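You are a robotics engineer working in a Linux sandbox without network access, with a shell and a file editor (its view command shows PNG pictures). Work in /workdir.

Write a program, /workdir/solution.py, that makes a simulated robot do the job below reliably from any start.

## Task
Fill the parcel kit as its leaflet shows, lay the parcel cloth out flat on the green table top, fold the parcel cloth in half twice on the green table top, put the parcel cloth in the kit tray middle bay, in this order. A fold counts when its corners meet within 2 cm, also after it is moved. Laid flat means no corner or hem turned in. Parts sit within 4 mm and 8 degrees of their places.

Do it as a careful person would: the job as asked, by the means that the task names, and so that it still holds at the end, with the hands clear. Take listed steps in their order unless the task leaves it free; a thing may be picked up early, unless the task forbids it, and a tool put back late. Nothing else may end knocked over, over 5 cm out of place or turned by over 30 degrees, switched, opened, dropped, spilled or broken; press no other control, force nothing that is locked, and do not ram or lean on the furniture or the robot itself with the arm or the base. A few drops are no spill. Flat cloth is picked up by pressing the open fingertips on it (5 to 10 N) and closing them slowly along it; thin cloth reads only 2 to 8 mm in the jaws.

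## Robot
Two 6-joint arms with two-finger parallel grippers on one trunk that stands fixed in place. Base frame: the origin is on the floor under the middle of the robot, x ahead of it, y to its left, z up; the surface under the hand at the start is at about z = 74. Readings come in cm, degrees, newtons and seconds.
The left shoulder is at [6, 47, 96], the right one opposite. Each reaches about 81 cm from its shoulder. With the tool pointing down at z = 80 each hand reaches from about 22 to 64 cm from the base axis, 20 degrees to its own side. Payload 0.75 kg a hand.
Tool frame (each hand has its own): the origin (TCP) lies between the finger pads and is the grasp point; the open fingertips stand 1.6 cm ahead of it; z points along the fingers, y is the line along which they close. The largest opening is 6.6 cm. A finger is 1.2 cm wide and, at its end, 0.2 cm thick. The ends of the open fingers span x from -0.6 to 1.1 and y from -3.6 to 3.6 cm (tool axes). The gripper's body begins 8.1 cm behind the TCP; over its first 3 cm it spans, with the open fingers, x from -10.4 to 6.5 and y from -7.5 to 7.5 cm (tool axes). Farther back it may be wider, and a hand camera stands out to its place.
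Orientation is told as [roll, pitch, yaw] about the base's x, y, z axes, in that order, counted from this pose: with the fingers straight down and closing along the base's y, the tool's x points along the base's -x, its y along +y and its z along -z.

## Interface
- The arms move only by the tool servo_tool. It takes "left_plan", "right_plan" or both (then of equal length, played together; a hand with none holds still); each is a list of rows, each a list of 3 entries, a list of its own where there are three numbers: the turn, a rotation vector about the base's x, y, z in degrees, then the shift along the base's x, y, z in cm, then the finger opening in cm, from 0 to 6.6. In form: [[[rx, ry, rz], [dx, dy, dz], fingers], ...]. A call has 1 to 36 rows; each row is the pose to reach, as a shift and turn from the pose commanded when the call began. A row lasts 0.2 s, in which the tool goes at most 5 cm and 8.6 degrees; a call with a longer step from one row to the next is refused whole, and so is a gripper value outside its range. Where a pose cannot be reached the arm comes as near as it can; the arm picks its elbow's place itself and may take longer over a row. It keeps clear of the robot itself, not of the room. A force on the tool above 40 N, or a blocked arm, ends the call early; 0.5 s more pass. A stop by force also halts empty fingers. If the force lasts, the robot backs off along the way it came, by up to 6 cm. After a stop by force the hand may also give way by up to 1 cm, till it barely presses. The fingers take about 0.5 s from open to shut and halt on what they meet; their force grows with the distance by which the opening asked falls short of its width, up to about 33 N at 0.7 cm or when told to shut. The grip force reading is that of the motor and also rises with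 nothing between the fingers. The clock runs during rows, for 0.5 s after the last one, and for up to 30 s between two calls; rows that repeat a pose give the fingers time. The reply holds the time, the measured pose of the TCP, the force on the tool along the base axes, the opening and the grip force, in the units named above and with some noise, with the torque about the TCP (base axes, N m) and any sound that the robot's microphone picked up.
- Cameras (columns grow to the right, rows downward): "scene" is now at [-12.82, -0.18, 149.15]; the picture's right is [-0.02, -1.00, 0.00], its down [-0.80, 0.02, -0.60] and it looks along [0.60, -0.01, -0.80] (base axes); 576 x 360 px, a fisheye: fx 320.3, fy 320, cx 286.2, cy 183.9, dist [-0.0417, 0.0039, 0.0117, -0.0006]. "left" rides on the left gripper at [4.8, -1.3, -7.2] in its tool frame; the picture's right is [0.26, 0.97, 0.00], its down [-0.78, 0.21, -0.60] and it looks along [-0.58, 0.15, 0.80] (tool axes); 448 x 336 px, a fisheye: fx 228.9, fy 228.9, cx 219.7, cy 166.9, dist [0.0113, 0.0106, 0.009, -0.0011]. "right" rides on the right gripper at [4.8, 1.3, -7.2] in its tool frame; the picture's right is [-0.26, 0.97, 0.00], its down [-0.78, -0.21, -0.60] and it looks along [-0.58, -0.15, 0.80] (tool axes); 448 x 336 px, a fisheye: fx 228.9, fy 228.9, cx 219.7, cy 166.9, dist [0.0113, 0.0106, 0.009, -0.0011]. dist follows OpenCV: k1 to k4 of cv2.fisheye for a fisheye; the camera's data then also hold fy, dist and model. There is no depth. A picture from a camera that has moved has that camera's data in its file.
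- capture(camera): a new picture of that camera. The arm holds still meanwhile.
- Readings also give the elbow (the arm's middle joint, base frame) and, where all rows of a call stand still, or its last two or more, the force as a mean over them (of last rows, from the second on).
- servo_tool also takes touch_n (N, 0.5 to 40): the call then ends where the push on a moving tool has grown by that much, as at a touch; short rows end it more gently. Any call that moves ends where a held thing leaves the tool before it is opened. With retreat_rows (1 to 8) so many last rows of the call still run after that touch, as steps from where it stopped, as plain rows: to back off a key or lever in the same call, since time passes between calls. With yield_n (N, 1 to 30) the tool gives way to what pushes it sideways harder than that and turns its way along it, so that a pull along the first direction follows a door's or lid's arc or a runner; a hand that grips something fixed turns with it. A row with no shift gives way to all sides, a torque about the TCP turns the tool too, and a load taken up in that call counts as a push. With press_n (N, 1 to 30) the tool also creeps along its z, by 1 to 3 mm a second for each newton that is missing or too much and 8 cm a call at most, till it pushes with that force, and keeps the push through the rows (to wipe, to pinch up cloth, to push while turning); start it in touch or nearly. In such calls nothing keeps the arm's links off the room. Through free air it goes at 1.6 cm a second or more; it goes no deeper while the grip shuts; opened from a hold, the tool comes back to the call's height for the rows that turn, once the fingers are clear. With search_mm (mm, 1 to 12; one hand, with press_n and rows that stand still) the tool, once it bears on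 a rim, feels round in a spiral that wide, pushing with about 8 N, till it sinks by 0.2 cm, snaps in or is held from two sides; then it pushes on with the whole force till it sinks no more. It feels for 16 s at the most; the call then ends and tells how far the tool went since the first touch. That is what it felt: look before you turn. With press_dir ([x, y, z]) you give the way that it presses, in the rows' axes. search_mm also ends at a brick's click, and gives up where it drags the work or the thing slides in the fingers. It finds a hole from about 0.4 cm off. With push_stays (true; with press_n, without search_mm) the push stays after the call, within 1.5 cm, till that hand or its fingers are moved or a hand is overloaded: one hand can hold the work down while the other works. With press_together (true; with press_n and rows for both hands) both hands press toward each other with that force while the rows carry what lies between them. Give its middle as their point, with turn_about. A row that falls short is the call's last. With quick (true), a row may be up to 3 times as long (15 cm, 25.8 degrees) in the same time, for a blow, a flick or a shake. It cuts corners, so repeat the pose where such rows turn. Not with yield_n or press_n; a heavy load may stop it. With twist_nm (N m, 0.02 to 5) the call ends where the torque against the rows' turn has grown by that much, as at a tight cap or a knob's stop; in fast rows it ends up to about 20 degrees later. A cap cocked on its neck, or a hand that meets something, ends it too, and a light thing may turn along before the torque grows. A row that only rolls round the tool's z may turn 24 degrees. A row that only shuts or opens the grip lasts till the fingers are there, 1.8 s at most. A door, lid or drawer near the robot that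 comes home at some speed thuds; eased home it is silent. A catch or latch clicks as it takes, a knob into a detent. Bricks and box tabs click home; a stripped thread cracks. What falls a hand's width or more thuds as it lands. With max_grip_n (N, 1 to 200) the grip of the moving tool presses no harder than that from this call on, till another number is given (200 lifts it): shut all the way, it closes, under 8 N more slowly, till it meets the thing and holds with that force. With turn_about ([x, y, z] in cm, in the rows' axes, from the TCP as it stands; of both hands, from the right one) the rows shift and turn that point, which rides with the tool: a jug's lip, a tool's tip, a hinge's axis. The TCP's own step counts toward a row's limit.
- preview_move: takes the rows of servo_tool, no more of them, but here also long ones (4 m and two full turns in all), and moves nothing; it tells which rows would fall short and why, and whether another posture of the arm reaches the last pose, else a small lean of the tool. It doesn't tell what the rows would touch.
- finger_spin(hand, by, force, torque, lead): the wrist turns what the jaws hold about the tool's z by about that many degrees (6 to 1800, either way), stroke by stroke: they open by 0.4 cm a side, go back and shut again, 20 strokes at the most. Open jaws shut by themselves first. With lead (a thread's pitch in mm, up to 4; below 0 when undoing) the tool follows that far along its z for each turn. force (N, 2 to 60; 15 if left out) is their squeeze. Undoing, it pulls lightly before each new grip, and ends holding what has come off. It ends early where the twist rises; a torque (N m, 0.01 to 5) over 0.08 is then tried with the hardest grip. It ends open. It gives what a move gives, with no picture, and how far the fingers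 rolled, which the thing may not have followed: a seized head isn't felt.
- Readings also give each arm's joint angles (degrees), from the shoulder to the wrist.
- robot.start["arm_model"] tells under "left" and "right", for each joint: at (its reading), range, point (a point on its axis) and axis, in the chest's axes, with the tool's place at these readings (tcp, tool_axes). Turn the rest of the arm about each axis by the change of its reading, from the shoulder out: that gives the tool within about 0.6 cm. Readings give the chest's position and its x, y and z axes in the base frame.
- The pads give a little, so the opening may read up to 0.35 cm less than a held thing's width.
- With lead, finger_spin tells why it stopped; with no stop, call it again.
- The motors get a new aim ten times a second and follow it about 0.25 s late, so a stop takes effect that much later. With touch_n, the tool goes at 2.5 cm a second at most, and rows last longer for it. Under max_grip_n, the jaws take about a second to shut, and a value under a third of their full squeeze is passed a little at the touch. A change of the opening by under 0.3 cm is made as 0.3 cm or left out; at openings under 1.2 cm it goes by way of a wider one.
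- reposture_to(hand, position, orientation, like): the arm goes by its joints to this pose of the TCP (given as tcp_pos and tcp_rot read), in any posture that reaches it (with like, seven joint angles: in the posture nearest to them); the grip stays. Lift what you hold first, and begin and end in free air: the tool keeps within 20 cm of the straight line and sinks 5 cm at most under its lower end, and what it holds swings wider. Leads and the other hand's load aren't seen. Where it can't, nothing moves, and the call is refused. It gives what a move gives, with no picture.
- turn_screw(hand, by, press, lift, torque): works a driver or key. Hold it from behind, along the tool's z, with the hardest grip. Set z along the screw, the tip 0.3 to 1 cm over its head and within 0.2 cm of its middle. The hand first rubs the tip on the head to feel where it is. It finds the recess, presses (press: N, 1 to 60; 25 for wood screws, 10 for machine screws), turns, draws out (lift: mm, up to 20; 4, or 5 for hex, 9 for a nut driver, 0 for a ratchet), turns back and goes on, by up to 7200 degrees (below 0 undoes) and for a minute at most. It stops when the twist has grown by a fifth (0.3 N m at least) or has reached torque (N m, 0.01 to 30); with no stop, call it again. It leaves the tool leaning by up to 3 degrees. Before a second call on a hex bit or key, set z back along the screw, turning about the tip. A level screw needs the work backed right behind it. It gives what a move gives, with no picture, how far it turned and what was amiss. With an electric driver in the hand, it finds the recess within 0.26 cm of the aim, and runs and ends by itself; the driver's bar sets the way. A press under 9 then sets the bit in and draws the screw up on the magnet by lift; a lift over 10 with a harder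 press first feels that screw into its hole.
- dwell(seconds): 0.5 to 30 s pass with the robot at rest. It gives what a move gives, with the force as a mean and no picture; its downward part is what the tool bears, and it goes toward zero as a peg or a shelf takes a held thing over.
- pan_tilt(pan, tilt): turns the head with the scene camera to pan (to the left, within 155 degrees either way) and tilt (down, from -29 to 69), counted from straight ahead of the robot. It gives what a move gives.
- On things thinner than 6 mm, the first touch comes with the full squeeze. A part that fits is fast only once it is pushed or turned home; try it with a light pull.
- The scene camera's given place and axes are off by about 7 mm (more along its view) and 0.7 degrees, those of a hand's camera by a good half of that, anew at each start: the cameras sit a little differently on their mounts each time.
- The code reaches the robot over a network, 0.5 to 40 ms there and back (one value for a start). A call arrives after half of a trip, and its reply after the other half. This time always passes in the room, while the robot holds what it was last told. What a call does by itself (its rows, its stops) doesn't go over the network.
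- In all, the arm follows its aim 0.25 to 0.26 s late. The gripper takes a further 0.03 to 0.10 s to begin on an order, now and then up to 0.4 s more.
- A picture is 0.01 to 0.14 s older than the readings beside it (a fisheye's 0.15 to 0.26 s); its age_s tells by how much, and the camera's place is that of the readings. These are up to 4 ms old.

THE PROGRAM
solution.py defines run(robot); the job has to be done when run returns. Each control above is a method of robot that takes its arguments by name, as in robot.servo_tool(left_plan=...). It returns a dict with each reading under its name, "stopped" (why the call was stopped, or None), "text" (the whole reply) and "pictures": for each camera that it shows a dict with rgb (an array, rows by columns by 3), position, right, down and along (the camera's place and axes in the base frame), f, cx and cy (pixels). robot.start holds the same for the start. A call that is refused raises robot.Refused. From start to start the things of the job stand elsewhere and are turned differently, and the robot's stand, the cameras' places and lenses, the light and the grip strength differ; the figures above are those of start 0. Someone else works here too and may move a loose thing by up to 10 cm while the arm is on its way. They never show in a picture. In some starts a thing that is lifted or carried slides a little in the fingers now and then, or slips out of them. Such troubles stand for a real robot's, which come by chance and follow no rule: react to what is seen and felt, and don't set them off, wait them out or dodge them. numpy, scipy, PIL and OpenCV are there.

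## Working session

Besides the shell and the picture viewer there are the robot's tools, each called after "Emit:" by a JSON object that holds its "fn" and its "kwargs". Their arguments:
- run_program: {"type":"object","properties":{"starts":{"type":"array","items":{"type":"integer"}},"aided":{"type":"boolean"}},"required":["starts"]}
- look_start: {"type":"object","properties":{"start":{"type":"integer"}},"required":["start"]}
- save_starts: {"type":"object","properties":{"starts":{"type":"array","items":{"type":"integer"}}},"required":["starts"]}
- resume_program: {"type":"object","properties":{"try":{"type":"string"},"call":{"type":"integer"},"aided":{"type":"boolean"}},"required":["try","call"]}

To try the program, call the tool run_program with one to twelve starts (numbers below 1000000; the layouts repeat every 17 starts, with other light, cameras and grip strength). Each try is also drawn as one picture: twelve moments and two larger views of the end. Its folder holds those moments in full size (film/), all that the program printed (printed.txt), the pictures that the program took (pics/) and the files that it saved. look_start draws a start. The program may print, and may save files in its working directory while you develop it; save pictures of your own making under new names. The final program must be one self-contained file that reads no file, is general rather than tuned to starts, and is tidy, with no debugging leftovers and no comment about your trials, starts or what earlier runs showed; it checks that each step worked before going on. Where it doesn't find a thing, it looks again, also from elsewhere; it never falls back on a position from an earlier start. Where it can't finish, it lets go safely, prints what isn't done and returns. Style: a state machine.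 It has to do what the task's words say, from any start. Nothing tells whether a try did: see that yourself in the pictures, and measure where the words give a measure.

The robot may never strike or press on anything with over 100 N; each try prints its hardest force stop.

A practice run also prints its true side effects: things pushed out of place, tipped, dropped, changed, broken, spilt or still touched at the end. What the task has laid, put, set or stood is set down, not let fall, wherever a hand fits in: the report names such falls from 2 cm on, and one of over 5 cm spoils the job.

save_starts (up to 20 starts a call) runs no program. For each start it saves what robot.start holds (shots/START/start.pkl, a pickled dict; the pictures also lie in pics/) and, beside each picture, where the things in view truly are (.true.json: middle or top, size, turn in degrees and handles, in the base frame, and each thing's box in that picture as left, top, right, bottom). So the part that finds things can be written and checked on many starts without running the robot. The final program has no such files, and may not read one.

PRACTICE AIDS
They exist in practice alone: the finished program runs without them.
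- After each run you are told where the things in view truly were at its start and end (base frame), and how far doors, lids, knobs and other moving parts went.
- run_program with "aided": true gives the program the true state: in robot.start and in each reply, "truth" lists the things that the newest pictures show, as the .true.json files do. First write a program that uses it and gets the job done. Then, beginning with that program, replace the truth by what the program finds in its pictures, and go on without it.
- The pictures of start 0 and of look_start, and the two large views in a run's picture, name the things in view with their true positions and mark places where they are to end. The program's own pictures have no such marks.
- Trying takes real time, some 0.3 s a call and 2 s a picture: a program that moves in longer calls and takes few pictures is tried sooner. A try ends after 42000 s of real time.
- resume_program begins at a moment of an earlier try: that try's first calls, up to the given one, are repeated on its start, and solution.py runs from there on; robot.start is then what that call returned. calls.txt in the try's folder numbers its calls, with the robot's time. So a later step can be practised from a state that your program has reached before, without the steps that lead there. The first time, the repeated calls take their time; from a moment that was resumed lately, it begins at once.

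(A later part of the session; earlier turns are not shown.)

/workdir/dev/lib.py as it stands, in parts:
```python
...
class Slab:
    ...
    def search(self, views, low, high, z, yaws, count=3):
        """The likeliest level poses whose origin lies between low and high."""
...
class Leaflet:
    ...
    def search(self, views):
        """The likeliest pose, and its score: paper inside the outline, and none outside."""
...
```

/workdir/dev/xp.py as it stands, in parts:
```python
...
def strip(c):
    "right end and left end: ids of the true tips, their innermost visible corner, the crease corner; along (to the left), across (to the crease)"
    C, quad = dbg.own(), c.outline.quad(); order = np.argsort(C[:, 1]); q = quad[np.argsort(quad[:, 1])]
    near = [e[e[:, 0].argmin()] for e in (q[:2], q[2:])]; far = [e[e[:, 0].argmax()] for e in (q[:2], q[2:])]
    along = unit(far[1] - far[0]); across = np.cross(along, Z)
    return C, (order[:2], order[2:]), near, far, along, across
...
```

```bash
cd /workdir
wc dev/sim.py dev/jit.py dev/strat.py dev/prim.py; cat dev/sim.py | cut -c1-220
```

```text
  216  2967 16760 dev/sim.py
   83   556  3934 dev/jit.py
  186  2915 16399 dev/strat.py
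   26   213  1418 dev/prim.py
  511  6651 38511 total
"""Offline cloth model (dev only). Table at z=0, cm, vertex mass 1."""
import sys, numpy as np, cv2; sys.path.insert(0, '/workdir/dev')
from jit import *
import jit
from scipy.spatial.transform import Rotation as Ro, Slerp
X, Y, Z = np.eye(3); G = 650.; DT = 2e-4; SUB = 15; NAR = 4; TICK = DT * SUB * NAR
def unit(v): return v / np.linalg.norm(v)
def rz(a): return Ro.from_rotvec(np.radians(a) * Z).as_matrix()
def rv(v): return Ro.from_rotvec(np.radians(v)).as_matrix()
def tool(closing, pitch=0, heel=0):
    "fingers down, closing along this heading; pitch leans the fingers' direction toward closing-90; heel lowers the +closing finger"
    return rz(closing - 90) @ rv(-pitch * Y) @ rv(-heel * X) @ np.diag([-1., 1, -1])
class Hand:
    def __init__(h, p): h.p = np.array(p, float); h.R = tool(90); h.w = 4.; h.dz = 0; h.dw = 0; h.F = np.zeros(3); h.grip = 0; h.roll = 0; h.stuck = None
    @property
    def tip(h): return h.p + h.dz * Z
    def verts(h):
        w = max(h.w + h.dw, 0); out = []
        for s in (1, -1):
            out += [(x, s * (w / 2 + t), 0) for x, t in ((-.7, 0), (.7, 0), (.7, .2), (-.7, .2))]
            out += [(x, s * (w / 2 + t), -6.6) for x, t in ((-2.8, 0), (3., 0), (3., 2.4), (-2.8, 2.4))]
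        return h.tip + np.array(out) @ (h.R @ rv(h.roll * X)).T
BOX = [(0, 1, 2), (0, 2, 3)] + [t for k in range(4) for t in ((k, (k + 1) % 4, 4 + (k + 1) % 4), (k, 4 + (k + 1) % 4, 4 + k))]
class Sim:
    def __init__(s, nx=19, ny=26, leg=1.3, shear=.05, mut=.45, muc=.8, muf=1.6, gap=.36, alt=False):
        s.nx, s.ny = nx, ny; n = s.n = nx * ny; s.NEWTON = 1.5e5
        s.rest = np.array([(x, y, 0) for x in np.linspace(-14.5, 14.5, nx) for y in np.linspace(-20.3, 20.3, ny)])
        I = np.arange(n).reshape(nx, ny); s.I = I; s.corners = [I[0, -1], I[-1, -1], I[-1, 0], I[0, 0]]; T = []
        for i in range(nx - 1):
            for j in range(ny - 1):
                a, b, c, d = I[i, j], I[i + 1, j], I[i + 1, j + 1], I[i, j + 1]
                T += [(a, b, d), (b, c, d)] if alt and (i + j) % 2 else [(a, b, c), (a, c, d)]
        s.nt = len(T); T += [tuple(n + 8 * f + np.array(t)) for f in range(4) for t in BOX]; s.T = T = np.array(T)
        opp = {}
        for t in T:
            for k in range(3): opp.setdefault(tuple(sorted((t[k], t[k - 1]))), []).append(t[k - 2])
        E = np.array(sorted(opp)); ne = (E[:, 0] < n).sum(); N = n + 32
        def rec(*cols): return np.ascontiguousarray(np.repeat(np.stack(cols, 1).astype(float)[..., None], 4, -1))
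        d = s.rest[E[:ne, 0]] - s.rest[E[:ne, 1]]; diag = np.abs(d[:, 0] * d[:, 1]) > .1
        ED = rec(E[:ne, 0], E[:ne, 1], np.linalg.norm(d, axis=1), np.where(diag, 3e6 * shear, 3e6))
        area = 29 * 40.6 / (nx - 1) / (ny - 1); B = leg ** 3 * G / area; H = []
        for (a, b), o in opp.items():
            if a < n and len(o) == 2:
                p = s.rest[[a, b, *o]]; cot = lambda u, v: u @ v / np.linalg.norm(np.cross(u, v))
                c01, c02, c03, c04 = cot(p[1] - p[0], p[2] - p[0]), cot(p[1] - p[0], p[3] - p[0]), cot(p[0] - p[1], p[2] - p[1]), cot(p[0] - p[1], p[3] - p[1])
                H.append([a, b, *o, *(np.array([c03 + c04, c01 + c02, -c01 - c03, -c02 - c04]) * np.sqrt(B / area))])
        HI = rec(*np.array(H).T)
        P = s.P = np.zeros((N, 9, 4)); P[:n, 4] = 0; P[n:, 4] = 1     # x, v, f, table spring, kinematic, force sum
        EE = rec(E[:, 0], E[:, 1]); TT = rec(*T.T); bE = np.zeros((len(E), 2, 4)); bT = np.zeros((len(T), 2, 4))
        CV = np.zeros((30000, 5, 4)); CE = np.zeros((60000, 5, 4)); K = np.zeros((30000, 13, 4))
        s.SP = SP = np.zeros((N * len(T) + len(E) ** 2, 2, 4)); ncv, nce, nk, now = var(), var(), var(), var(); s.counts = ncv, nce, nk; s.now = now
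        M = .8; W = (1, 1, 1, 0)
        def vt(r):
            p, a, b, c = (Row(P, r[k])[0] for k in range(4)); u, v, q = b - a, c - a, p - a
            uu, uv, vv, qu, qv = u @ u, u @ v, v @ v, q @ u, q @ v; inv = 1 / (uu * vv - uv * uv + 1e-9)
            l, m = (vv * qu - uv * qv) * inv, (uu * qv - uv * qu) * inv
            return l, m, q - u * l - v * m, vmin(vmin(l, m), 1 - l - m)
        def ee(r):
            a, b, c, d = (Row(P, r[k])[0] for k in range(4)); u, v, q = b - a, d - c, a - c
            uu, uv, vv, qu, qv = u @ u, u @ v, v @ v, q @ u, q @ v
            l = clip((uv * qv - vv * qu) / (uu * vv - uv * uv + 1e-7), 0, 1); m = clip((uv * l + qv) / vv, 0, 1); l = clip((uv * m - qu) / uu, 0, 1)
            return l, m, q + u * l - v * m
        @compiled
        def broad():
            for A, bb, k in ((EE, bE, 2), (TT, bT, 3)):
                for i in loop(0, len(A)):
                    r = Row(A, i); ps = [Row(P, r[j])[0] for j in range(k)]; b = Row(bb, i)
                    b[0] = vmin(vmin(ps[0], ps[1]), ps[-1]) - (gap + M) / 2 * (1 if k == 2 else 2); b[1] = vmax(vmax(ps[0], ps[1]), ps[-1]) + (gap + M) / 2 * (1 if k == 2 else 2)
            ncv.set(0); nce.set(0)
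            for i in loop(0, N):
                p = Row(P, i)[0]; lim = var(len(T))
                with less(n - .5, i): lim.set(s.nt)
                for j in loop(0, lim):
                    b = Row(bT, j)
                    with allless(b[0], p), allless(p, b[1]):
                        t = Row(TT, j); c = Row(CV, ncv); c[0] = i; c[1] = t[0]; c[2] = t[1]; c[3] = t[2]; c[4] = i * len(T) + j
                        z = (t[0] - i) * (t[1] - i) * (t[2] - i)
                        with less(.5, z * z):
                            l, m, d, ins = vt(c)
                            with less(-.5, ins), less(d @ d, (gap + M) ** 2), less(ncv, len(CV) - 1): ncv.set(ncv + 1)
            for i in loop(0, int(ne)):
                a = Row(bE, i); lo, hi = a[0], a[1]; e = Row(EE, i); e0, e1 = e[0], e[1]
                for j in loop(i + 1, len(E)):
                    b = Row(bE, j)
                    with allless(b[0], hi), allless(lo, b[1]):
                        t = Row(EE, j); t0, t1 = t[0], t[1]; z = (t0 - e0) * (t0 - e1) * (t1 - e0) * (t1 - e1)
                        with less(.5, z * z):
                            c = Row(CE, nce); c[0] = e0; c[1] = e1; c[2] = t0; c[3] = t1; c[4] = i * len(E) + j + N * len(T)
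                            d = ee(c)[2]
                            with less(d @ d, (gap + M) ** 2), less(nce, len(CE) - 1): nce.set(nce + 1)
        def add(c, ws, d, share):
            dist = sqrt(d @ d + 1e-12); kin = vmax(Row(P, c[0])[4], Row(P, c[3])[4]); reach = gap + kin * (.2 - gap)
            with less(dist, reach + .14), less(nk, len(K) - 1):
                k = Row(K, nk); nk.set(nk + 1)
                for j in range(4): k[j] = c[j]; k[4 + j] = ws[j]
                k[8] = d / dist; k[9] = reach; k[10] = muc + kin * (muf - muc); k[11] = c[4]; k[12] = (2e6 + kin * 2.5e6) * share
                sp = Row(SP, c[4]); old = sp[0]
                with less(old[3], now - 1.5): sp[0] = 0
                with less(now - 1.5, old[3]), less(sp[1] @ k[8], -.5), less(dist, .25), less(.5, C(share)): k[8] = -k[8]
                sp[0] = sp[0] * W + now * (0, 0, 0, 1); sp[1] = k[8]
        @compiled
        def advance():
            for _ in loop(0, NAR):
                nk.set(0); now.set(now + 1)
                for i in loop(0, ncv):
                    c = Row(CV, i); l, m, d, ins = vt(c)
                    with less(0, ins): add(c, (1, l + m - 1, -l, -m), d, 1)
                for i in loop(0, nce):
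                    c = Row(CE, i); l, m, d = ee(c)
                    add(c, (1 - l, l, m - 1, -m), d, clip(l * (1 - l) * 50, .3, 1) * clip(m * (1 - m) * 50, .3, 1))
                for i in loop(0, N): Row(P, i)[6] = 0
                for i in loop(0, nk):
                    k = Row(K, i)
                    for j in range(4): p = Row(P, k[j]); w = k[4 + j]; p[6] = p[6] + vmax(w, -w) * k[12] * (1 - p[4])
                for i in loop(0, nk):
                    k = Row(K, i); ls = [Row(P, k[j])[6] * k[4 + j] for j in range(4)]; ls = [vmax(l, -l) for l in ls]
                    k[12] = k[12] * vmin(1, 1.6e7 / ((ls[0] + ls[1]) + (ls[2] + ls[3]) + 1))
                for _ in loop(0, SUB):
                    for i in loop(0, int(ne)):
                        e = Row(ED, i); a, b = Row(P, e[0]), Row(P, e[1]); d = b[0] - a[0]; L = sqrt(d @ d); d = d * (1 / L)
                        f = d * ((L - e[2] + ((b[1] - a[1]) @ d) * 1e-4) * e[3]); a[2] = a[2] + f; b[2] = b[2] - f
                    for i in loop(0, len(HI)):
                        h = Row(HI, i); ps = [Row(P, h[j]) for j in range(4)]; ws = [h[4 + j] for j in range(4)]
                        ts = [(p[0] + p[1] * .02) * w for p, w in zip(ps, ws)]; t = (ts[0] + ts[1]) + (ts[2] + ts[3])
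                        for p, w in zip(ps, ws): p[2] = p[2] - t * w
                    for i in loop(0, nk):
                        k = Row(K, i); ps = [Row(P, k[j]) for j in range(4)]; ws = [k[4 + j] for j in range(4)]; nn = k[8]
                        ts = [p[0] * w for p, w in zip(ps, ws)]; pen = k[9] - ((ts[0] + ts[1]) + (ts[2] + ts[3])) @ nn
                        with less(0, pen):
                            ts = [p[1] * w for p, w in zip(ps, ws)]; v = (ts[0] + ts[1]) + (ts[2] + ts[3]); vn = v @ nn
                            fn = vmax(pen - vn * 1.2e-4, 0); sp = Row(SP, k[11]); old = sp[0]; u = old * W + v * DT; u = u - nn * (u @ nn)
                            ft = u + (v - nn * vn) * 1e-4; r = vmin(k[10] * fn / sqrt(ft @ ft + 1e-18), 1); sp[0] = u * r + old * (0, 0, 0, 1)
                            f = (nn * fn - ft * r) * k[12]
                            for p, w in zip(ps, ws): p[2] = p[2] + f * w
                    for i in loop(0, n):
                        p = Row(P, i); x, v = p[0], p[1]; f = var(p[2] + (0, 0, -G, 0) - v * 2.); pen = p[5] - x[2]
                        with less(0, pen):
                            fn = vmax(pen - v[2] * 1.2e-4, 0); u = (p[3] + v * DT) * (1, 1, 0, 0); r = vmin(mut * fn / sqrt(u @ u + 1e-18), 1); u = u * r; p[3] = u
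                            f.set(f + (fn * (0, 0, 1, 0) - u) * 5e6)
                        v = v + f * DT; v = v * vmin(150 / sqrt(v @ v + 1e-9), 1); v = v + (p[8] - v) * p[7]; p[1] = v; p[0] = x + v * DT; p[2] = 0
                    for i in loop(n, N):
                        p = Row(P, i); p[0] = p[0] + p[1] * DT; p[5] = p[5] + p[2]; p[2] = 0
        s.broad, s.advance = broad, advance; s.flat()
    @property
    def x(s): return s.P[:s.n, 0, :3]
    @property
    def c(s): return s.x[s.corners].copy()
    def flat(s, centre=(0, 0), yaw=0): s.put(s.rest @ rz(yaw).T + (*centre, .12))
    def put(s, x):
        s.P[:, :4] = 0; s.now.value[:] += 9; s.x[:] = x; s.P[:s.n, 5] = .12 + np.random.uniform(0, .07, (s.n, 1)); s.hands = [Hand((0, 60, 30)), Hand((0, -60, 30))]; s.L, s.R = s.hands; s.place(); s.film = []
    def place(s): s.P[s.n:, 0, :3] = np.vstack([h.verts() for h in s.hands])
    def tick(s):
        n = s.n; s.P[n:, 1, :3] = (np.vstack([h.verts() for h in s.hands]) - s.P[n:, 0, :3]) / TICK
        s.P[:n, 7] = 0
        for h in s.hands:
            if h.w > -.1: h.stuck = None
            elif h.w < -.5 and h.stuck is None:
                q = (s.x - h.tip) @ h.R; m = (q[:, 2] < .1) & (q[:, 2] > -3) & (np.abs(q[:, 0]) < 1.) & (np.abs(q[:, 1]) < 1.2); h.stuck = np.flatnonzero(m), q[m]
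            if h.stuck is not None: i, q = h.stuck; s.P[i, 7] = .05; s.P[i, 8, :3] = (h.tip + q @ h.R.T - s.x[i]) / TICK
        s.P[n:, 5] = 0; s.broad(); s.advance()
        for k, h in enumerate(s.hands):
            q = s.P[n + 16 * k:n + 16 * k + 16]; f = q[:, 5, :3] / (SUB * NAR); f[:, 2] += np.maximum(-q[:, 0, 2], 0) * 3e6
            h.F = f.sum(0) / s.NEWTON; y = h.R[:, 1]; h.grip = (f[:8].sum(0) - f[8:].sum(0)) @ y / 2 / s.NEWTON
            h.dz += np.clip((h.F[2] - h.dz * 12) / 220, -.06, .1); h.dw = max(0, -h.w, h.dw + np.clip((h.grip - min(h.dw * 14, 6.5)) / 200, -.06, .15))
            h.roll += np.clip((np.cross(q[:, 0, :3] - h.tip, f).sum(0) @ h.R[:, 0] / s.NEWTON - h.roll * 12) / 40, -.3, .3)
    def wait(s, t):
        for _ in range(int(t / TICK)): s.tick()
    def jump(s, h, p, R=None, w=None):
        h.p = np.array(p, float); h.R = h.R if R is None else R; h.w = h.w if w is None else w; h.dz = h.dw = h.roll = 0; s.place()
    def move(s, goals, v=14., vw=7.):
        "goals: hand -> (p, R, w), any of them None"
        st = {h: (h.p.copy(), h.R.copy(), h.w) for h in goals}
        g = {h: [a if b is None else b for a, b in zip(st[h], (*goals[h], None, None))] for h in goals}
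        rot = {h: Ro.from_matrix(g[h][1] @ st[h][1].T).as_rotvec() for h in goals}
        t = max(max(np.linalg.norm(g[h][0] - st[h][0]) / v, np.linalg.norm(rot[h]) / 1.6, abs(g[h][2] - st[h][2]) / vw) for h in goals)
        m = max(int(t / TICK), 1)
        for u in np.arange(1, m + 1) / m:
            for h in goals: h.p = st[h][0] + u * (g[h][0] - st[h][0]); h.R = Ro.from_rotvec(u * rot[h]).as_matrix() @ st[h][1]; h.w = st[h][2] + u * (g[h][2] - st[h][2])
            s.tick()
    def gaps(s):
        c = s.c; d = lambda a, b: round(float(np.linalg.norm(c[a] - c[b])), 1)
        return dict(d01=d(0, 1), d32=d(3, 2), d03=d(0, 3), d12=d(1, 2), d02=d(0, 2), d13=d(1, 3))
    def tangles(s):
        from scipy.spatial import cKDTree
        x = s.x; T = s.T[:s.nt]; E = np.unique(np.sort(np.vstack([T[:, [0, 1]], T[:, [1, 2]], T[:, [2, 0]]]), 1), axis=0)
        pr = cKDTree(x[E].mean(1)).sparse_distance_matrix(cKDTree(x[T].mean(1)), 2.6, output_type='ndarray'); e, t = E[pr['i']], T[pr['j']]
        ok = ~(e[:, :, None] == t[:, None]).any((1, 2)); e, t = x[e[ok]], x[t[ok]]; A = np.stack([t[:, 1] - t[:, 0], t[:, 2] - t[:, 0], e[:, 0] - e[:, 1]], -1)
        ok = np.abs(np.linalg.det(A)) > 1e-6; u = np.linalg.solve(A[ok], (e[:, 0] - t[:, 0])[ok][..., None])[..., 0]
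        return int(((u > 0).all(1) & (u[:, 0] + u[:, 1] < 1) & (u[:, 2] < 1)).sum())
    def snap(s, name=''): s.film.append((name + (' T%d' % s.tangles()), s.P[:, 0, :3].copy()))
    def draw(s, x, name, centre, az, el, span, size):
        d = -np.array([np.cos(np.radians(el)) * np.cos(np.radians(az)), np.cos(np.radians(el)) * np.sin(np.radians(az)), np.sin(np.radians(el))])
        r = unit(np.cross(d, Z)); u = np.cross(d, r); w, h = size; k = w / span; q = (x - centre) @ np.array([r, u, d]).T * (k, k, 1) + (w / 2, h / 2, 0)
        im = np.zeros((h, w, 3), np.uint8); im[:] = (60, 110, 70); zb = np.full((h, w), 1e9); light = unit(np.array([-.4, .5, 1]) - .6 * d)
        for i, t in enumerate(s.T):
            a = q[t]; lo, hi = np.maximum(a[:, :2].min(0).astype(int), 0), np.minimum(a[:, :2].max(0).astype(int) + 1, (w, h))
            if (hi <= lo).any() or abs(np.linalg.det(np.c_[a[:, :2], np.ones(3)])) < 1e-3: continue
            gx, gy = np.meshgrid(np.arange(lo[0], hi[0]), np.arange(lo[1], hi[1])); b = np.stack([gx, gy, np.ones_like(gx)], -1) @ np.linalg.inv(np.c_[a[:, :2], np.ones(3)])
            z = b @ a[:, 2]; Zb = zb[lo[1]:hi[1], lo[0]:hi[0]]; m = (b.min(-1) >= 0) & (z < Zb); nrm = unit(np.cross(x[t[1]] - x[t[0]], x[t[2]] - x[t[0]]))
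            sh = .4 + .6 * abs(nrm @ light); I = im[lo[1]:hi[1], lo[0]:hi[0]]
            if i >= s.nt: m &= (gx + gy) % 2 == 0; I[m] = 90 * sh; continue
            I[m] = np.array((245, 230, 200) if nrm @ d < 0 else (170, 200, 250)) * sh; Zb[m] = z[m]
            edge = np.abs(b @ s.rest[t][:, :2]); I[m & ((edge[..., 0] > 14.35) | (edge[..., 1] > 20.15))] = (200, 30, 30)
        for j, c in enumerate(s.corners): cv2.putText(im, str(j), tuple(q[c, :2].astype(int)), 0, .4, (0, 0, 0), 1)
        cv2.putText(im, name, (3, 12), 0, .4, (255, 255, 0), 1); return im
    def show(s, centre=(0, 0, 3), az=215, el=30, span=55, size=(400, 260), cols=4, film=None, path='/workdir/pics/a.png'):
        ims = [s.draw(x, name, np.array(centre), az, el, span, size) for name, x in film or s.film]; ims += [ims[0] * 0] * (-len(ims) % cols)
        cv2.imwrite(path, np.vstack([np.hstack(ims[i:i + cols]) for i in range(0, len(ims), cols)])[..., ::-1])
    def folded(s, x, axis, at, r=.6, lift=0):
        "folds the part with coordinate > at over (rough start state)"
        x = x.copy(); u = x[:, axis] - at + np.pi * r / 2; h = x[:, 2] - .12; a = np.clip(u / r, 0, np.pi); m = u > 0
        x[m, axis] = (at - np.pi * r / 2 + (r - h) * np.sin(a) - np.maximum(u - np.pi * r, 0))[m]; x[m, 2] = (.12 + r - (r - h) * np.cos(a))[m]; return x
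if __name__ == '__main__':
    import time
    s = Sim(); t = time.time(); s.put(s.folded(s.x, 0, 0)); s.wait(1); print(time.time() - t, s.x[:, 2].max(), s.c.round(2), [v.value[0] for v in s.counts])
    t = time.time(); s.put(s.folded(s.x, 1, 0, 2.2)); s.wait(1); print(time.time() - t, s.x[:, 2].max(), s.c.round(2), [v.value[0] for v in s.counts], np.abs(s.P[:s.n, 1]).max())
```

```bash
cd /workdir/dev; grep -n "^def " strat.py prim.py | cut -c1-170; grep -n "^def pinch" -A14 strat.py | cut -c1-230; time python3 sim.py
```

```text
strat.py:4:def N(sd): return np.r_[rng.normal(0, sd, 2), 0]
strat.py:10:def T(way, lean=np.zeros(3), heel=0): return rv(lean) @ tool(hd(way), 0, heel + rng.normal(0, .5))
strat.py:11:def ears(s, tips, along, P):
strat.py:14:def wipe(s, es, depth=4.3, heel=1.5, F=6, z=.7, w=6.6):
strat.py:17:def cached(s, name, make):
strat.py:21:def once(s, short):
strat.py:29:def start(s, layers, short=False):
strat.py:35:def quad(s):
strat.py:39:def fan(s): c = s.c; return [round(float(v), 1) for v in (c - c.mean(0))[np.argsort(c[:, 2])][:, :2].T.ravel()]
strat.py:40:def trail(s, p0, aw, H, P, z):
strat.py:43:def CL(s, P, layers, tries=0):
strat.py:51:def packet(s):
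strat.py:57:def ST(s, P, layers):
strat.py:69:def finish(s, es, P, layers, log):
strat.py:74:def score(s, layers):
strat.py:78:def take(s, P, layers, tries=0):
strat.py:83:def seen_tail(s, side):
strat.py:86:def U(s, P, layers):
strat.py:102:def F(s, P, layers):
strat.py:117:def job(a):
strat.py:121:def bench(cases, models=(0, 1), reps=2, films=False):
strat.py:135:def view(keys, frames=slice(None), **kw):
strat.py:142:def VR(e, pitch, flip):
strat.py:145:def V(s, P, layers, tries=0):
strat.py:159:def gather(s, P, sx=-1):
strat.py:164:def rel(s): c = s.c; c = c[np.argsort(c[:, 2])]; return ' '.join('%.1f,%.1f' % tuple(p[:2] - c[0, :2]) for p in c[1:]).join('[]')
strat.py:165:def GA(s, P, layers):
strat.py:169:def CE(s, P, layers, tries=0):
strat.py:178:def IDEAL(s, P, layers):
prim.py:2:def hd(v): return np.degrees(np.arctan2(v[1], v[0]))
prim.py:3:def vec(a): return np.array([np.cos(np.radians(a)), np.sin(np.radians(a)), 0])
prim.py:4:def press(s, goals, F=8, z=.3):
prim.py:8:def pinch(s, goals, F=8, z=.3, up=2.):
prim.py:14:def through(s, ways, v=14, name=None):
prim.py:19:def rise(s, hs, z=7): s.move({h: (np.r_[h.p[:2], z],) for h in hs}, 18)
prim.py:20:def away(s):
prim.py:22:def width(h): return round(h.w + h.dw, 2)
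prim.py:23:def caught(s, h):
2.624657154083252 1.9842360086060995 [[-15.57  19.58   0.15]
 [-15.65  19.71   0.51]
 [-14.64 -19.87   0.52]
 [-15.04 -19.71   0.14]] [np.float64(2430.0), np.float64(9811.0), np.float64(4726.0)]
3.2405049800872803 3.849341774828033 [[-16.44 -19.39   0.64]
 [-15.56 -21.07   0.76]
 [-15.05 -20.93   0.56]
 [-15.37 -20.69   0.19]] [np.float64(4695.0), np.float64(16735.0), np.float64(4618.0)] 0.003662388388809578
real	0m7.307s
user	0m6.676s
sys	0m0.319s
```

```bash
cd /workdir; for s in 123 124 125 126 127 128 129 130 131 132 133; do echo "== $s"; grep -E "XP verdict 0|chamfers" runs/029_start$s/log.txt | python3 -c "
import sys,re
ch=None;out=[]
for l in sys.stdin:
    if 'chamfers' in l: ch=re.search(r'chamfers \[(.*?)\]',l)[1].split(); continue
    v=l.split('verdict 0 ')[1]; f=v.split(' |')[0]; e=eval(re.search(r'worst \S+ (\[\[.*?\]\])',v)[1]); z=re.search(r' z (\[.*?\])',v)[1]; rem=eval(v[v.rindex('['):])
    f={'PAT':'PAT','None':'OK','a corner is turned in':'corner','a side is not straight':'side'}.get(f,'size')
    if len(rem)>=3 or f!='size': out.append('%d%s %s ch%.1f %s'%(len(rem),rem[-1][0],f,max(map(float,ch)),'/'.join('%.1f'%((a*a+b*b)**.5) for a,b in e)))
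print(' | '.join(out))"; done
```

```text
== 123
== 124
== 125
== 126
== 127
== 128
== 129
== 130
== 131
== 132
== 133Traceback (most recent call last):
  File "<string>", line 6, in <module>
    v=l.split('verdict 0 ')[1]; f=v.split(' |')[0]; e=eval(re.search(r'worst \S+ (\[\[.*?\]\])',v)[1]); z=re.search(r' z (\[.*?\])',v)[1]; rem=eval(v[v.rindex('['):])
                                                           ~~~~~~~~~~~~~~~~~~~~~~~~~~~~~~~~~~~~~~~^^^
TypeError: 'NoneType' object is not subscriptable
Traceback (most recent call last):
  File "<string>", line 6, in <module>
    v=l.split('verdict 0 ')[1]; f=v.split(' |')[0]; e=eval(re.search(r'worst \S+ (\[\[.*?\]\])',v)[1]); z=re.search(r' z (\[.*?\])',v)[1]; rem=eval(v[v.rindex('['):])
                                                           ~~~~~~~~~~~~~~~~~~~~~~~~~~~~~~~~~~~~~~~^^^
TypeError: 'NoneType' object is not subscriptable
Traceback (most recent call last):
  File "<string>", line 6, in <module>
    v=l.split('verdict 0 ')[1]; f=v.split(' |')[0]; e=eval(re.search(r'worst \S+ (\[\[.*?\]\])',v)[1]); z=re.search(r' z (\[.*?\])',v)[1]; rem=eval(v[v.rindex('['):])
                                                           ~~~~~~~~~~~~~~~~~~~~~~~~~~~~~~~~~~~~~~~^^^
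TypeError: 'NoneType' object is not subscriptable
Traceback (most recent call last):
  File "<string>", line 6, in <module>
    v=l.split('verdict 0 ')[1]; f=v.split(' |')[0]; e=eval(re.search(r'worst \S+ (\[\[.*?\]\])',v)[1]); z=re.search(r' z (\[.*?\])',v)[1]; rem=eval(v[v.rindex('['):])
                                                           ~~~~~~~~~~~~~~~~~~~~~~~~~~~~~~~~~~~~~~~^^^
TypeError: 'NoneType' object is not subscriptable
Traceback (most recent call last):
  File "<string>", line 6, in <module>
    v=l.split('verdict 0 ')[1]; f=v.split(' |')[0]; e=eval(re.search(r'worst \S+ (\[\[.*?\]\])',v)[1]); z=re.search(r' z (\[.*?\])',v)[1]; rem=eval(v[v.rindex('['):])
                                                           ~~~~~~~~~~~~~~~~~~~~~~~~~~~~~~~~~~~~~~~^^^
TypeError: 'NoneType' object is not subscriptable
Traceback (most recent call last):
  File "<string>", line 6, in <module>
    v=l.split('verdict 0 ')[1]; f=v.split(' |')[0]; e=eval(re.search(r'worst \S+ (\[\[.*?\]\])',v)[1]); z=re.search(r' z (\[.*?\])',v)[1]; rem=eval(v[v.rindex('['):])
                                                           ~~~~~~~~~~~~~~~~~~~~~~~~~~~~~~~~~~~~~~~^^^
TypeError: 'NoneType' object is not subscriptable
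Traceback (most recent call last):
  File "<string>", line 6, in <module>
    v=l.split('verdict 0 ')[1]; f=v.split(' |')[0]; e=eval(re.search(r'worst \S+ (\[\[.*?\]\])',v)[1]); z=re.search(r' z (\[.*?\])',v)[1]; rem=eval(v[v.rindex('['):])
                                                           ~~~~~~~~~~~~~~~~~~~~~~~~~~~~~~~~~~~~~~~^^^
TypeError: 'NoneType' object is not subscriptable
Traceback (most recent call last):
  File "<string>", line 6, in <module>
    v=l.split('verdict 0 ')[1]; f=v.split(' |')[0]; e=eval(re.search(r'worst \S+ (\[\[.*?\]\])',v)[1]); z=re.search(r' z (\[.*?\])',v)[1]; rem=eval(v[v.rindex('['):])
                                                           ~~~~~~~~~~~~~~~~~~~~~~~~~~~~~~~~~~~~~~~^^^
TypeError: 'NoneType' object is not subscriptable
Traceback (most recent call last):
  File "<string>", line 6, in <module>
    v=l.split('verdict 0 ')[1]; f=v.split(' |')[0]; e=eval(re.search(r'worst \S+ (\[\[.*?\]\])',v)[1]); z=re.search(r' z (\[.*?\])',v)[1]; rem=eval(v[v.rindex('['):])
                                                           ~~~~~~~~~~~~~~~~~~~~~~~~~~~~~~~~~~~~~~~^^^
TypeError: 'NoneType' object is not subscriptable
Traceback (most recent call last):
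  File "<string>", line 6, in <module>
    v=l.split('verdict 0 ')[1]; f=v.split(' |')[0]; e=eval(re.search(r'worst \S+ (\[\[.*?\]\])',v)[1]); z=re.search(r' z (\[.*?\])',v)[1]; rem=eval(v[v.rindex('['):])
                                                           ~~~~~~~~~~~~~~~~~~~~~~~~~~~~~~~~~~~~~~~^^^
TypeError: 'NoneType' object is not subscriptable
Traceback (most recent call last):
  File "<string>", line 6, in <module>
    v=l.split('verdict 0 ')[1]; f=v.split(' |')[0]; e=eval(re.search(r'worst \S+ (\[\[.*?\]\])',v)[1]); z=re.search(r' z (\[.*?\])',v)[1]; rem=eval(v[v.rindex('['):])
                                                           ~~~~~~~~~~~~~~~~~~~~~~~~~~~~~~~~~~~~~~~^^^
TypeError: 'NoneType' object is not subscriptable
```

```bash
cd /workdir/dev; cat > t73.py <<'E'
# flat history: t73.py RUN "starts"
import sys,re,numpy as np
num=lambda t:[float(x) for x in re.findall(r'-?\d+\.\d*',t)]
for s in sys.argv[2].split():
    out=[]; ch=None
    for l in open(f'/workdir/runs/{sys.argv[1]}_start{s}/log.txt'):
        if 'chamfers' in l: ch=num(l.split('chamfers')[1].split(']')[0])
        elif 'XP verdict 0 ' in l:
            v=l.split('verdict 0 ')[1]; f=v.split(' |')[0]; e=np.reshape(num(v.split('worst')[1].split(' z ')[0])[1:],(4,2)); rem=re.findall(r'[a-z ]+',v.split('open')[1].split('(')[1]); last=v.strip()[-6:-1].strip()
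            f={'PAT':'PAT','None':'OK','a corner is turned in':'corner','a side is not straight':'side'}.get(f,'size')
            out.append('@%s %s %s ch%.1f %s'%(l[1:].split()[0],last[:1] if last[-1]!='l' else 'p',f,max(ch),'/'.join('%.1f'%x for x in np.hypot(*e.T))))
    print('==',s,' | '.join(out[2:]))
E
python3 t73.py 029 "123 124 125 126 127 128 129 130 131 132 133"; cat prim.py | cut -c1-200 | sed -n 4,19p; sed -n 51,56p strat.py | cut -c1-220
```

```text
== 123 @338 p size ch11.0 1.5/20.9/0.8/2.2 | @358 p size ch4.6 1.6/11.1/1.4/0.4 | @372 p size ch5.0 0.8/8.7/0.9/1.4 | @386 p OK ch0.4 0.3/0.6/0.3/0.5
== 124 @350 p size ch1.8 1.1/1.3/0.2/5.8 | @370 p side ch0.4 2.5/0.5/0.2/0.4 | @389 p side ch0.3 2.5/0.5/0.2/0.4 | @409 p side ch0.6 2.6/0.5/0.2/0.5 | @440 p size ch0.6 0.7/0.1/0.6/0.1 | @460 p OK ch0.4 0.3/0.5/0.4/0.2 | @475 p OK ch0.4 0.3/0.5/0.4/0.2
== 125 @349 p size ch8.8 0.4/13.8/0.5/0.6 | @363 p size ch2.4 1.3/6.3/1.1/0.4 | @377 p size ch1.6 0.3/3.3/0.8/2.7 | @391 p PAT ch1.7 1.0/2.2/0.8/0.3 | @403 p size ch0.4 1.5/0.3/0.3/0.4 | @417 p OK ch0.3 0.2/0.2/0.4/0.4
== 126 @380 p size ch9.1 0.7/13.5/0.9/1.3 | @394 p size ch0.6 2.0/0.7/0.6/0.1 | @408 p size ch0.3 0.4/0.4/0.4/2.3 | @422 p OK ch0.4 0.0/0.8/0.1/0.1
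== 127 @354 p size ch7.2 6.3/9.5/0.6/4.1 | @371 p side ch4.0 5.8/0.2/0.3/0.3 | @391 p side ch0.8 0.3/0.2/0.4/1.4 | @428 p size ch1.9 0.1/4.6/0.3/0.3 | @448 p size ch1.0 1.6/0.1/1.4/0.4 | @464 p side ch0.5 0.1/0.7/0.6/0.9 | @484 p size ch0.9 0.1/0.2/0.1/0.3 | @501 p OK ch0.5 0.1/0.4/0.6/0.4
== 128 @346 p size ch9.4 0.8/15.6/0.7/1.2 | @360 p size ch2.2 0.4/2.7/5.1/2.3 | @373 p size ch2.4 0.4/6.1/0.5/0.7 | @386 p size ch2.5 1.1/5.3/1.0/0.5 | @399 p size ch2.3 0.4/5.4/0.6/0.8 | @422 p corner ch2.7 0.4/3.6/0.9/3.0 | @436 p size ch2.4 1.8/2.8/1.3/0.7 | @449 p PAT ch1.8 0.4/4.6/0.7/0.7 | @460 p PAT ch1.9 0.4/5.1/0.7/0.7 | @471 p corner ch1.8 0.4/5.1/0.7/0.7 | @485 p corner ch2.4 0.9/3.3/0.6/0.3 | @498 p PAT ch2.0 0.3/4.5/0.6/0.4 | @509 p PAT ch2.1 0.3/4.7/0.6/0.4 | @520 p corner ch2.0 0.3/4.6/0.6/0.4 | @533 p PAT ch2.3 1.0/3.0/0.8/0.4 | @544 p PAT ch2.3 1.0/3.3/0.8/0.4 | @555 p corner ch2.3 1.0/3.3/0.8/0.4
== 129 @439 p size ch11.3 0.8/15.4/0.9/1.5 | @458 p size ch7.8 1.2/10.0/0.9/0.4 | @471 p size ch2.8 0.6/2.3/0.8/2.8 | @484 p side ch0.1 1.2/0.5/0.3/0.6 | @500 p OK ch0.2 0.1/0.1/0.6/0.1
== 130 @370 p size ch8.3 1.4/16.7/0.7/2.1 | @389 p size ch3.1 1.6/8.7/1.5/0.6 | @405 p size ch2.7 0.7/7.7/0.8/1.3 | @424 p size ch3.7 1.4/6.5/1.0/0.4 | @437 p size ch1.1 0.3/3.1/1.0/2.8 | @473 p size ch1.4 5.0/6.8/6.0/5.6 | @498 p size ch2.4 7.3/7.6/7.6/6.8
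== 131 @373 p size ch16.5 1.7/19.1/0.2/1.7 | @387 p size ch3.7 1.0/2.5/4.8/2.9 | @401 p size ch1.8 0.6/3.5/0.9/2.4 | @415 p PAT ch1.6 0.6/2.7/0.5/0.3 | @427 p PAT ch1.4 0.6/2.4/0.5/0.3 | @439 p corner ch1.6 0.6/2.5/0.5/0.3 | @453 p PAT ch1.5 0.1/3.1/0.3/0.2 | @465 p PAT ch1.6 0.1/3.2/0.1/0.2 | @477 p corner ch1.6 0.1/3.0/0.1/0.2 | @491 p PAT ch1.3 0.6/2.3/0.6/0.4 | @503 p PAT ch1.6 0.6/2.7/0.6/0.4 | @515 p corner ch1.5 0.6/2.6/0.6/0.4 | @541 p PAT ch2.0 0.5/3.0/0.8/2.2 | @561 p PAT ch1.7 0.4/3.1/0.4/0.3 | @573 p corner ch1.6 0.4/2.9/0.4/0.3
== 132 @317 p size ch7.4 8.4/6.1/1.2/5.8 | @330 p size ch2.0 9.0/0.4/0.6/0.3 | @343 p size ch0.9 0.3/0.5/0.2/4.1 | @356 p OK ch0.3 0.7/0.6/0.5/0.2
== 133 @334 p size ch10.0 1.9/16.2/0.7/2.4 | @347 p size ch0.4 2.8/0.4/0.1/0.4 | @361 p OK ch0.2 0.2/0.2/0.8/0.1
def press(s, goals, F=8, z=.3):
    "goals: hand -> (xy point, R or None); goes down until pressing with F"
    s.move({h: (np.r_[p[:2], min(h.p[2], z + 1.2)], R) for h, (p, R) in goals.items()})
    s.move({h: (np.r_[p[:2], z - F / 12], R) for h, (p, R) in goals.items()}, 5); s.wait(.1)
def pinch(s, goals, F=8, z=.3, up=2.):
    "goals: hand -> (point, R, opening, draw)"
    for h, (p, R, w, d) in goals.items(): s.jump(h, np.r_[p[:2], 3.5], R, w)
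    press(s, {h: g[:2] for h, g in goals.items()}, F, z)
    s.move({h: (h.p + g[3], None, -.7) for h, g in goals.items()}); s.wait(.15)
    s.move({h: (np.r_[h.p[:2], up],) for h in goals}, 8)
def through(s, ways, v=14, name=None):
    "ways: hand -> list of (p, R)"
    for k, st in enumerate(zip(*ways.values())):
        s.move(dict(zip(ways, st)), v)
        if name: s.snap(f'{name}{k}')
def rise(s, hs, z=7): s.move({h: (np.r_[h.p[:2], z],) for h in hs}, 18)
def packet(s):
    "twice folded, tips at (-x,-y), length along x"
    if not hasattr(s, 'pk'):
        s.flat(); s.put(s.folded(s.x, 0, 0) @ rz(90).T); s.wait(.4); x = s.x.copy(); x[:, 2] = np.minimum(x[:, 2], 1.0); y = s.folded(x, 0, 0, 1.2)
        top = x[:, 0] > 2; y[top, 0] += np.clip((x[top, 0] - 2) / 8, 0, 1) * (x[top, 0] + y[top, 0]) * -1; s.put(y); s.wait(1.); s.pk = s.x.copy()
    s.put(s.pk); s.wait(.05)
```

```bash
cd /workdir; wc -c src/*.py dev/sim.py
```

```text
## run 016 (starts 51-62): spreading mostly failed (never judged flat), black block 'does not go in' + 'no free spot' in 54, 61
## 29 Dec 01:45: 016 fold: hem between hands rolled back, leading finger in a loop dragged cloth. Building own offline cloth sim (dev/jit.py, dev/sim.py) to screen strategies.
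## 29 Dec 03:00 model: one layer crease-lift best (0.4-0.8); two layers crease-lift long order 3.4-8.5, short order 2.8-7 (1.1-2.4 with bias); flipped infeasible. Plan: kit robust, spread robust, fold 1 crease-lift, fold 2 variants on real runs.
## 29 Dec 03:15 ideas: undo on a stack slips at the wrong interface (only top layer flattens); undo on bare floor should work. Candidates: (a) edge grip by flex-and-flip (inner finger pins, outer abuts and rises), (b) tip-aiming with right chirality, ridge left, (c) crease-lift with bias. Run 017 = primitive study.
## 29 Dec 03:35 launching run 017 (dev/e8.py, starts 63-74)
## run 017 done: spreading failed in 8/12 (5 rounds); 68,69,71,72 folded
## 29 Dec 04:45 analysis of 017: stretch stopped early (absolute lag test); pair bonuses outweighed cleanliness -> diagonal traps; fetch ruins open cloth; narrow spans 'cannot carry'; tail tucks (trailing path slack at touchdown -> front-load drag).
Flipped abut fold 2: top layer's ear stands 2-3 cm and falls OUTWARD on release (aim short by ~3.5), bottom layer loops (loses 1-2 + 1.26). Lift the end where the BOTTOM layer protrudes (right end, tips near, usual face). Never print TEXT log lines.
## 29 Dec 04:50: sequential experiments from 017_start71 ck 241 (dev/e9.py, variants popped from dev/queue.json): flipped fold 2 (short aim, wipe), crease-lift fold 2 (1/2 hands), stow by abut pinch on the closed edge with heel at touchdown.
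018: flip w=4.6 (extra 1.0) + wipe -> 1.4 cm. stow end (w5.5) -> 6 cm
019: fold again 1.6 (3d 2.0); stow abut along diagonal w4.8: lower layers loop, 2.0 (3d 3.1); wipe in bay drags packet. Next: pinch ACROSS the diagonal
020: fold 1.6 (3d 1.7) w/ wipe 5.0; stow ACROSS diagonal (d3.8, w6.4): 3 layers stay within 1.3, bottom layer slipped out of the jaws while hanging.
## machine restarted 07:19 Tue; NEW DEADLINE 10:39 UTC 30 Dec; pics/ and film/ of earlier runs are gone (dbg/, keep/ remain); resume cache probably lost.
 13668 src/a_base.py
 29419 src/b_vision.py
  2705 src/c_calib.py
 16112 src/d_rig.py
 15775 src/e_find.py
  9209 src/e_outline.py
 31336 src/f_kit.py
 19977 src/g_cloth.py
 35927 src/h_cloth.py
  5976 src/z_job.py
 16760 dev/sim.py
196864 total
```

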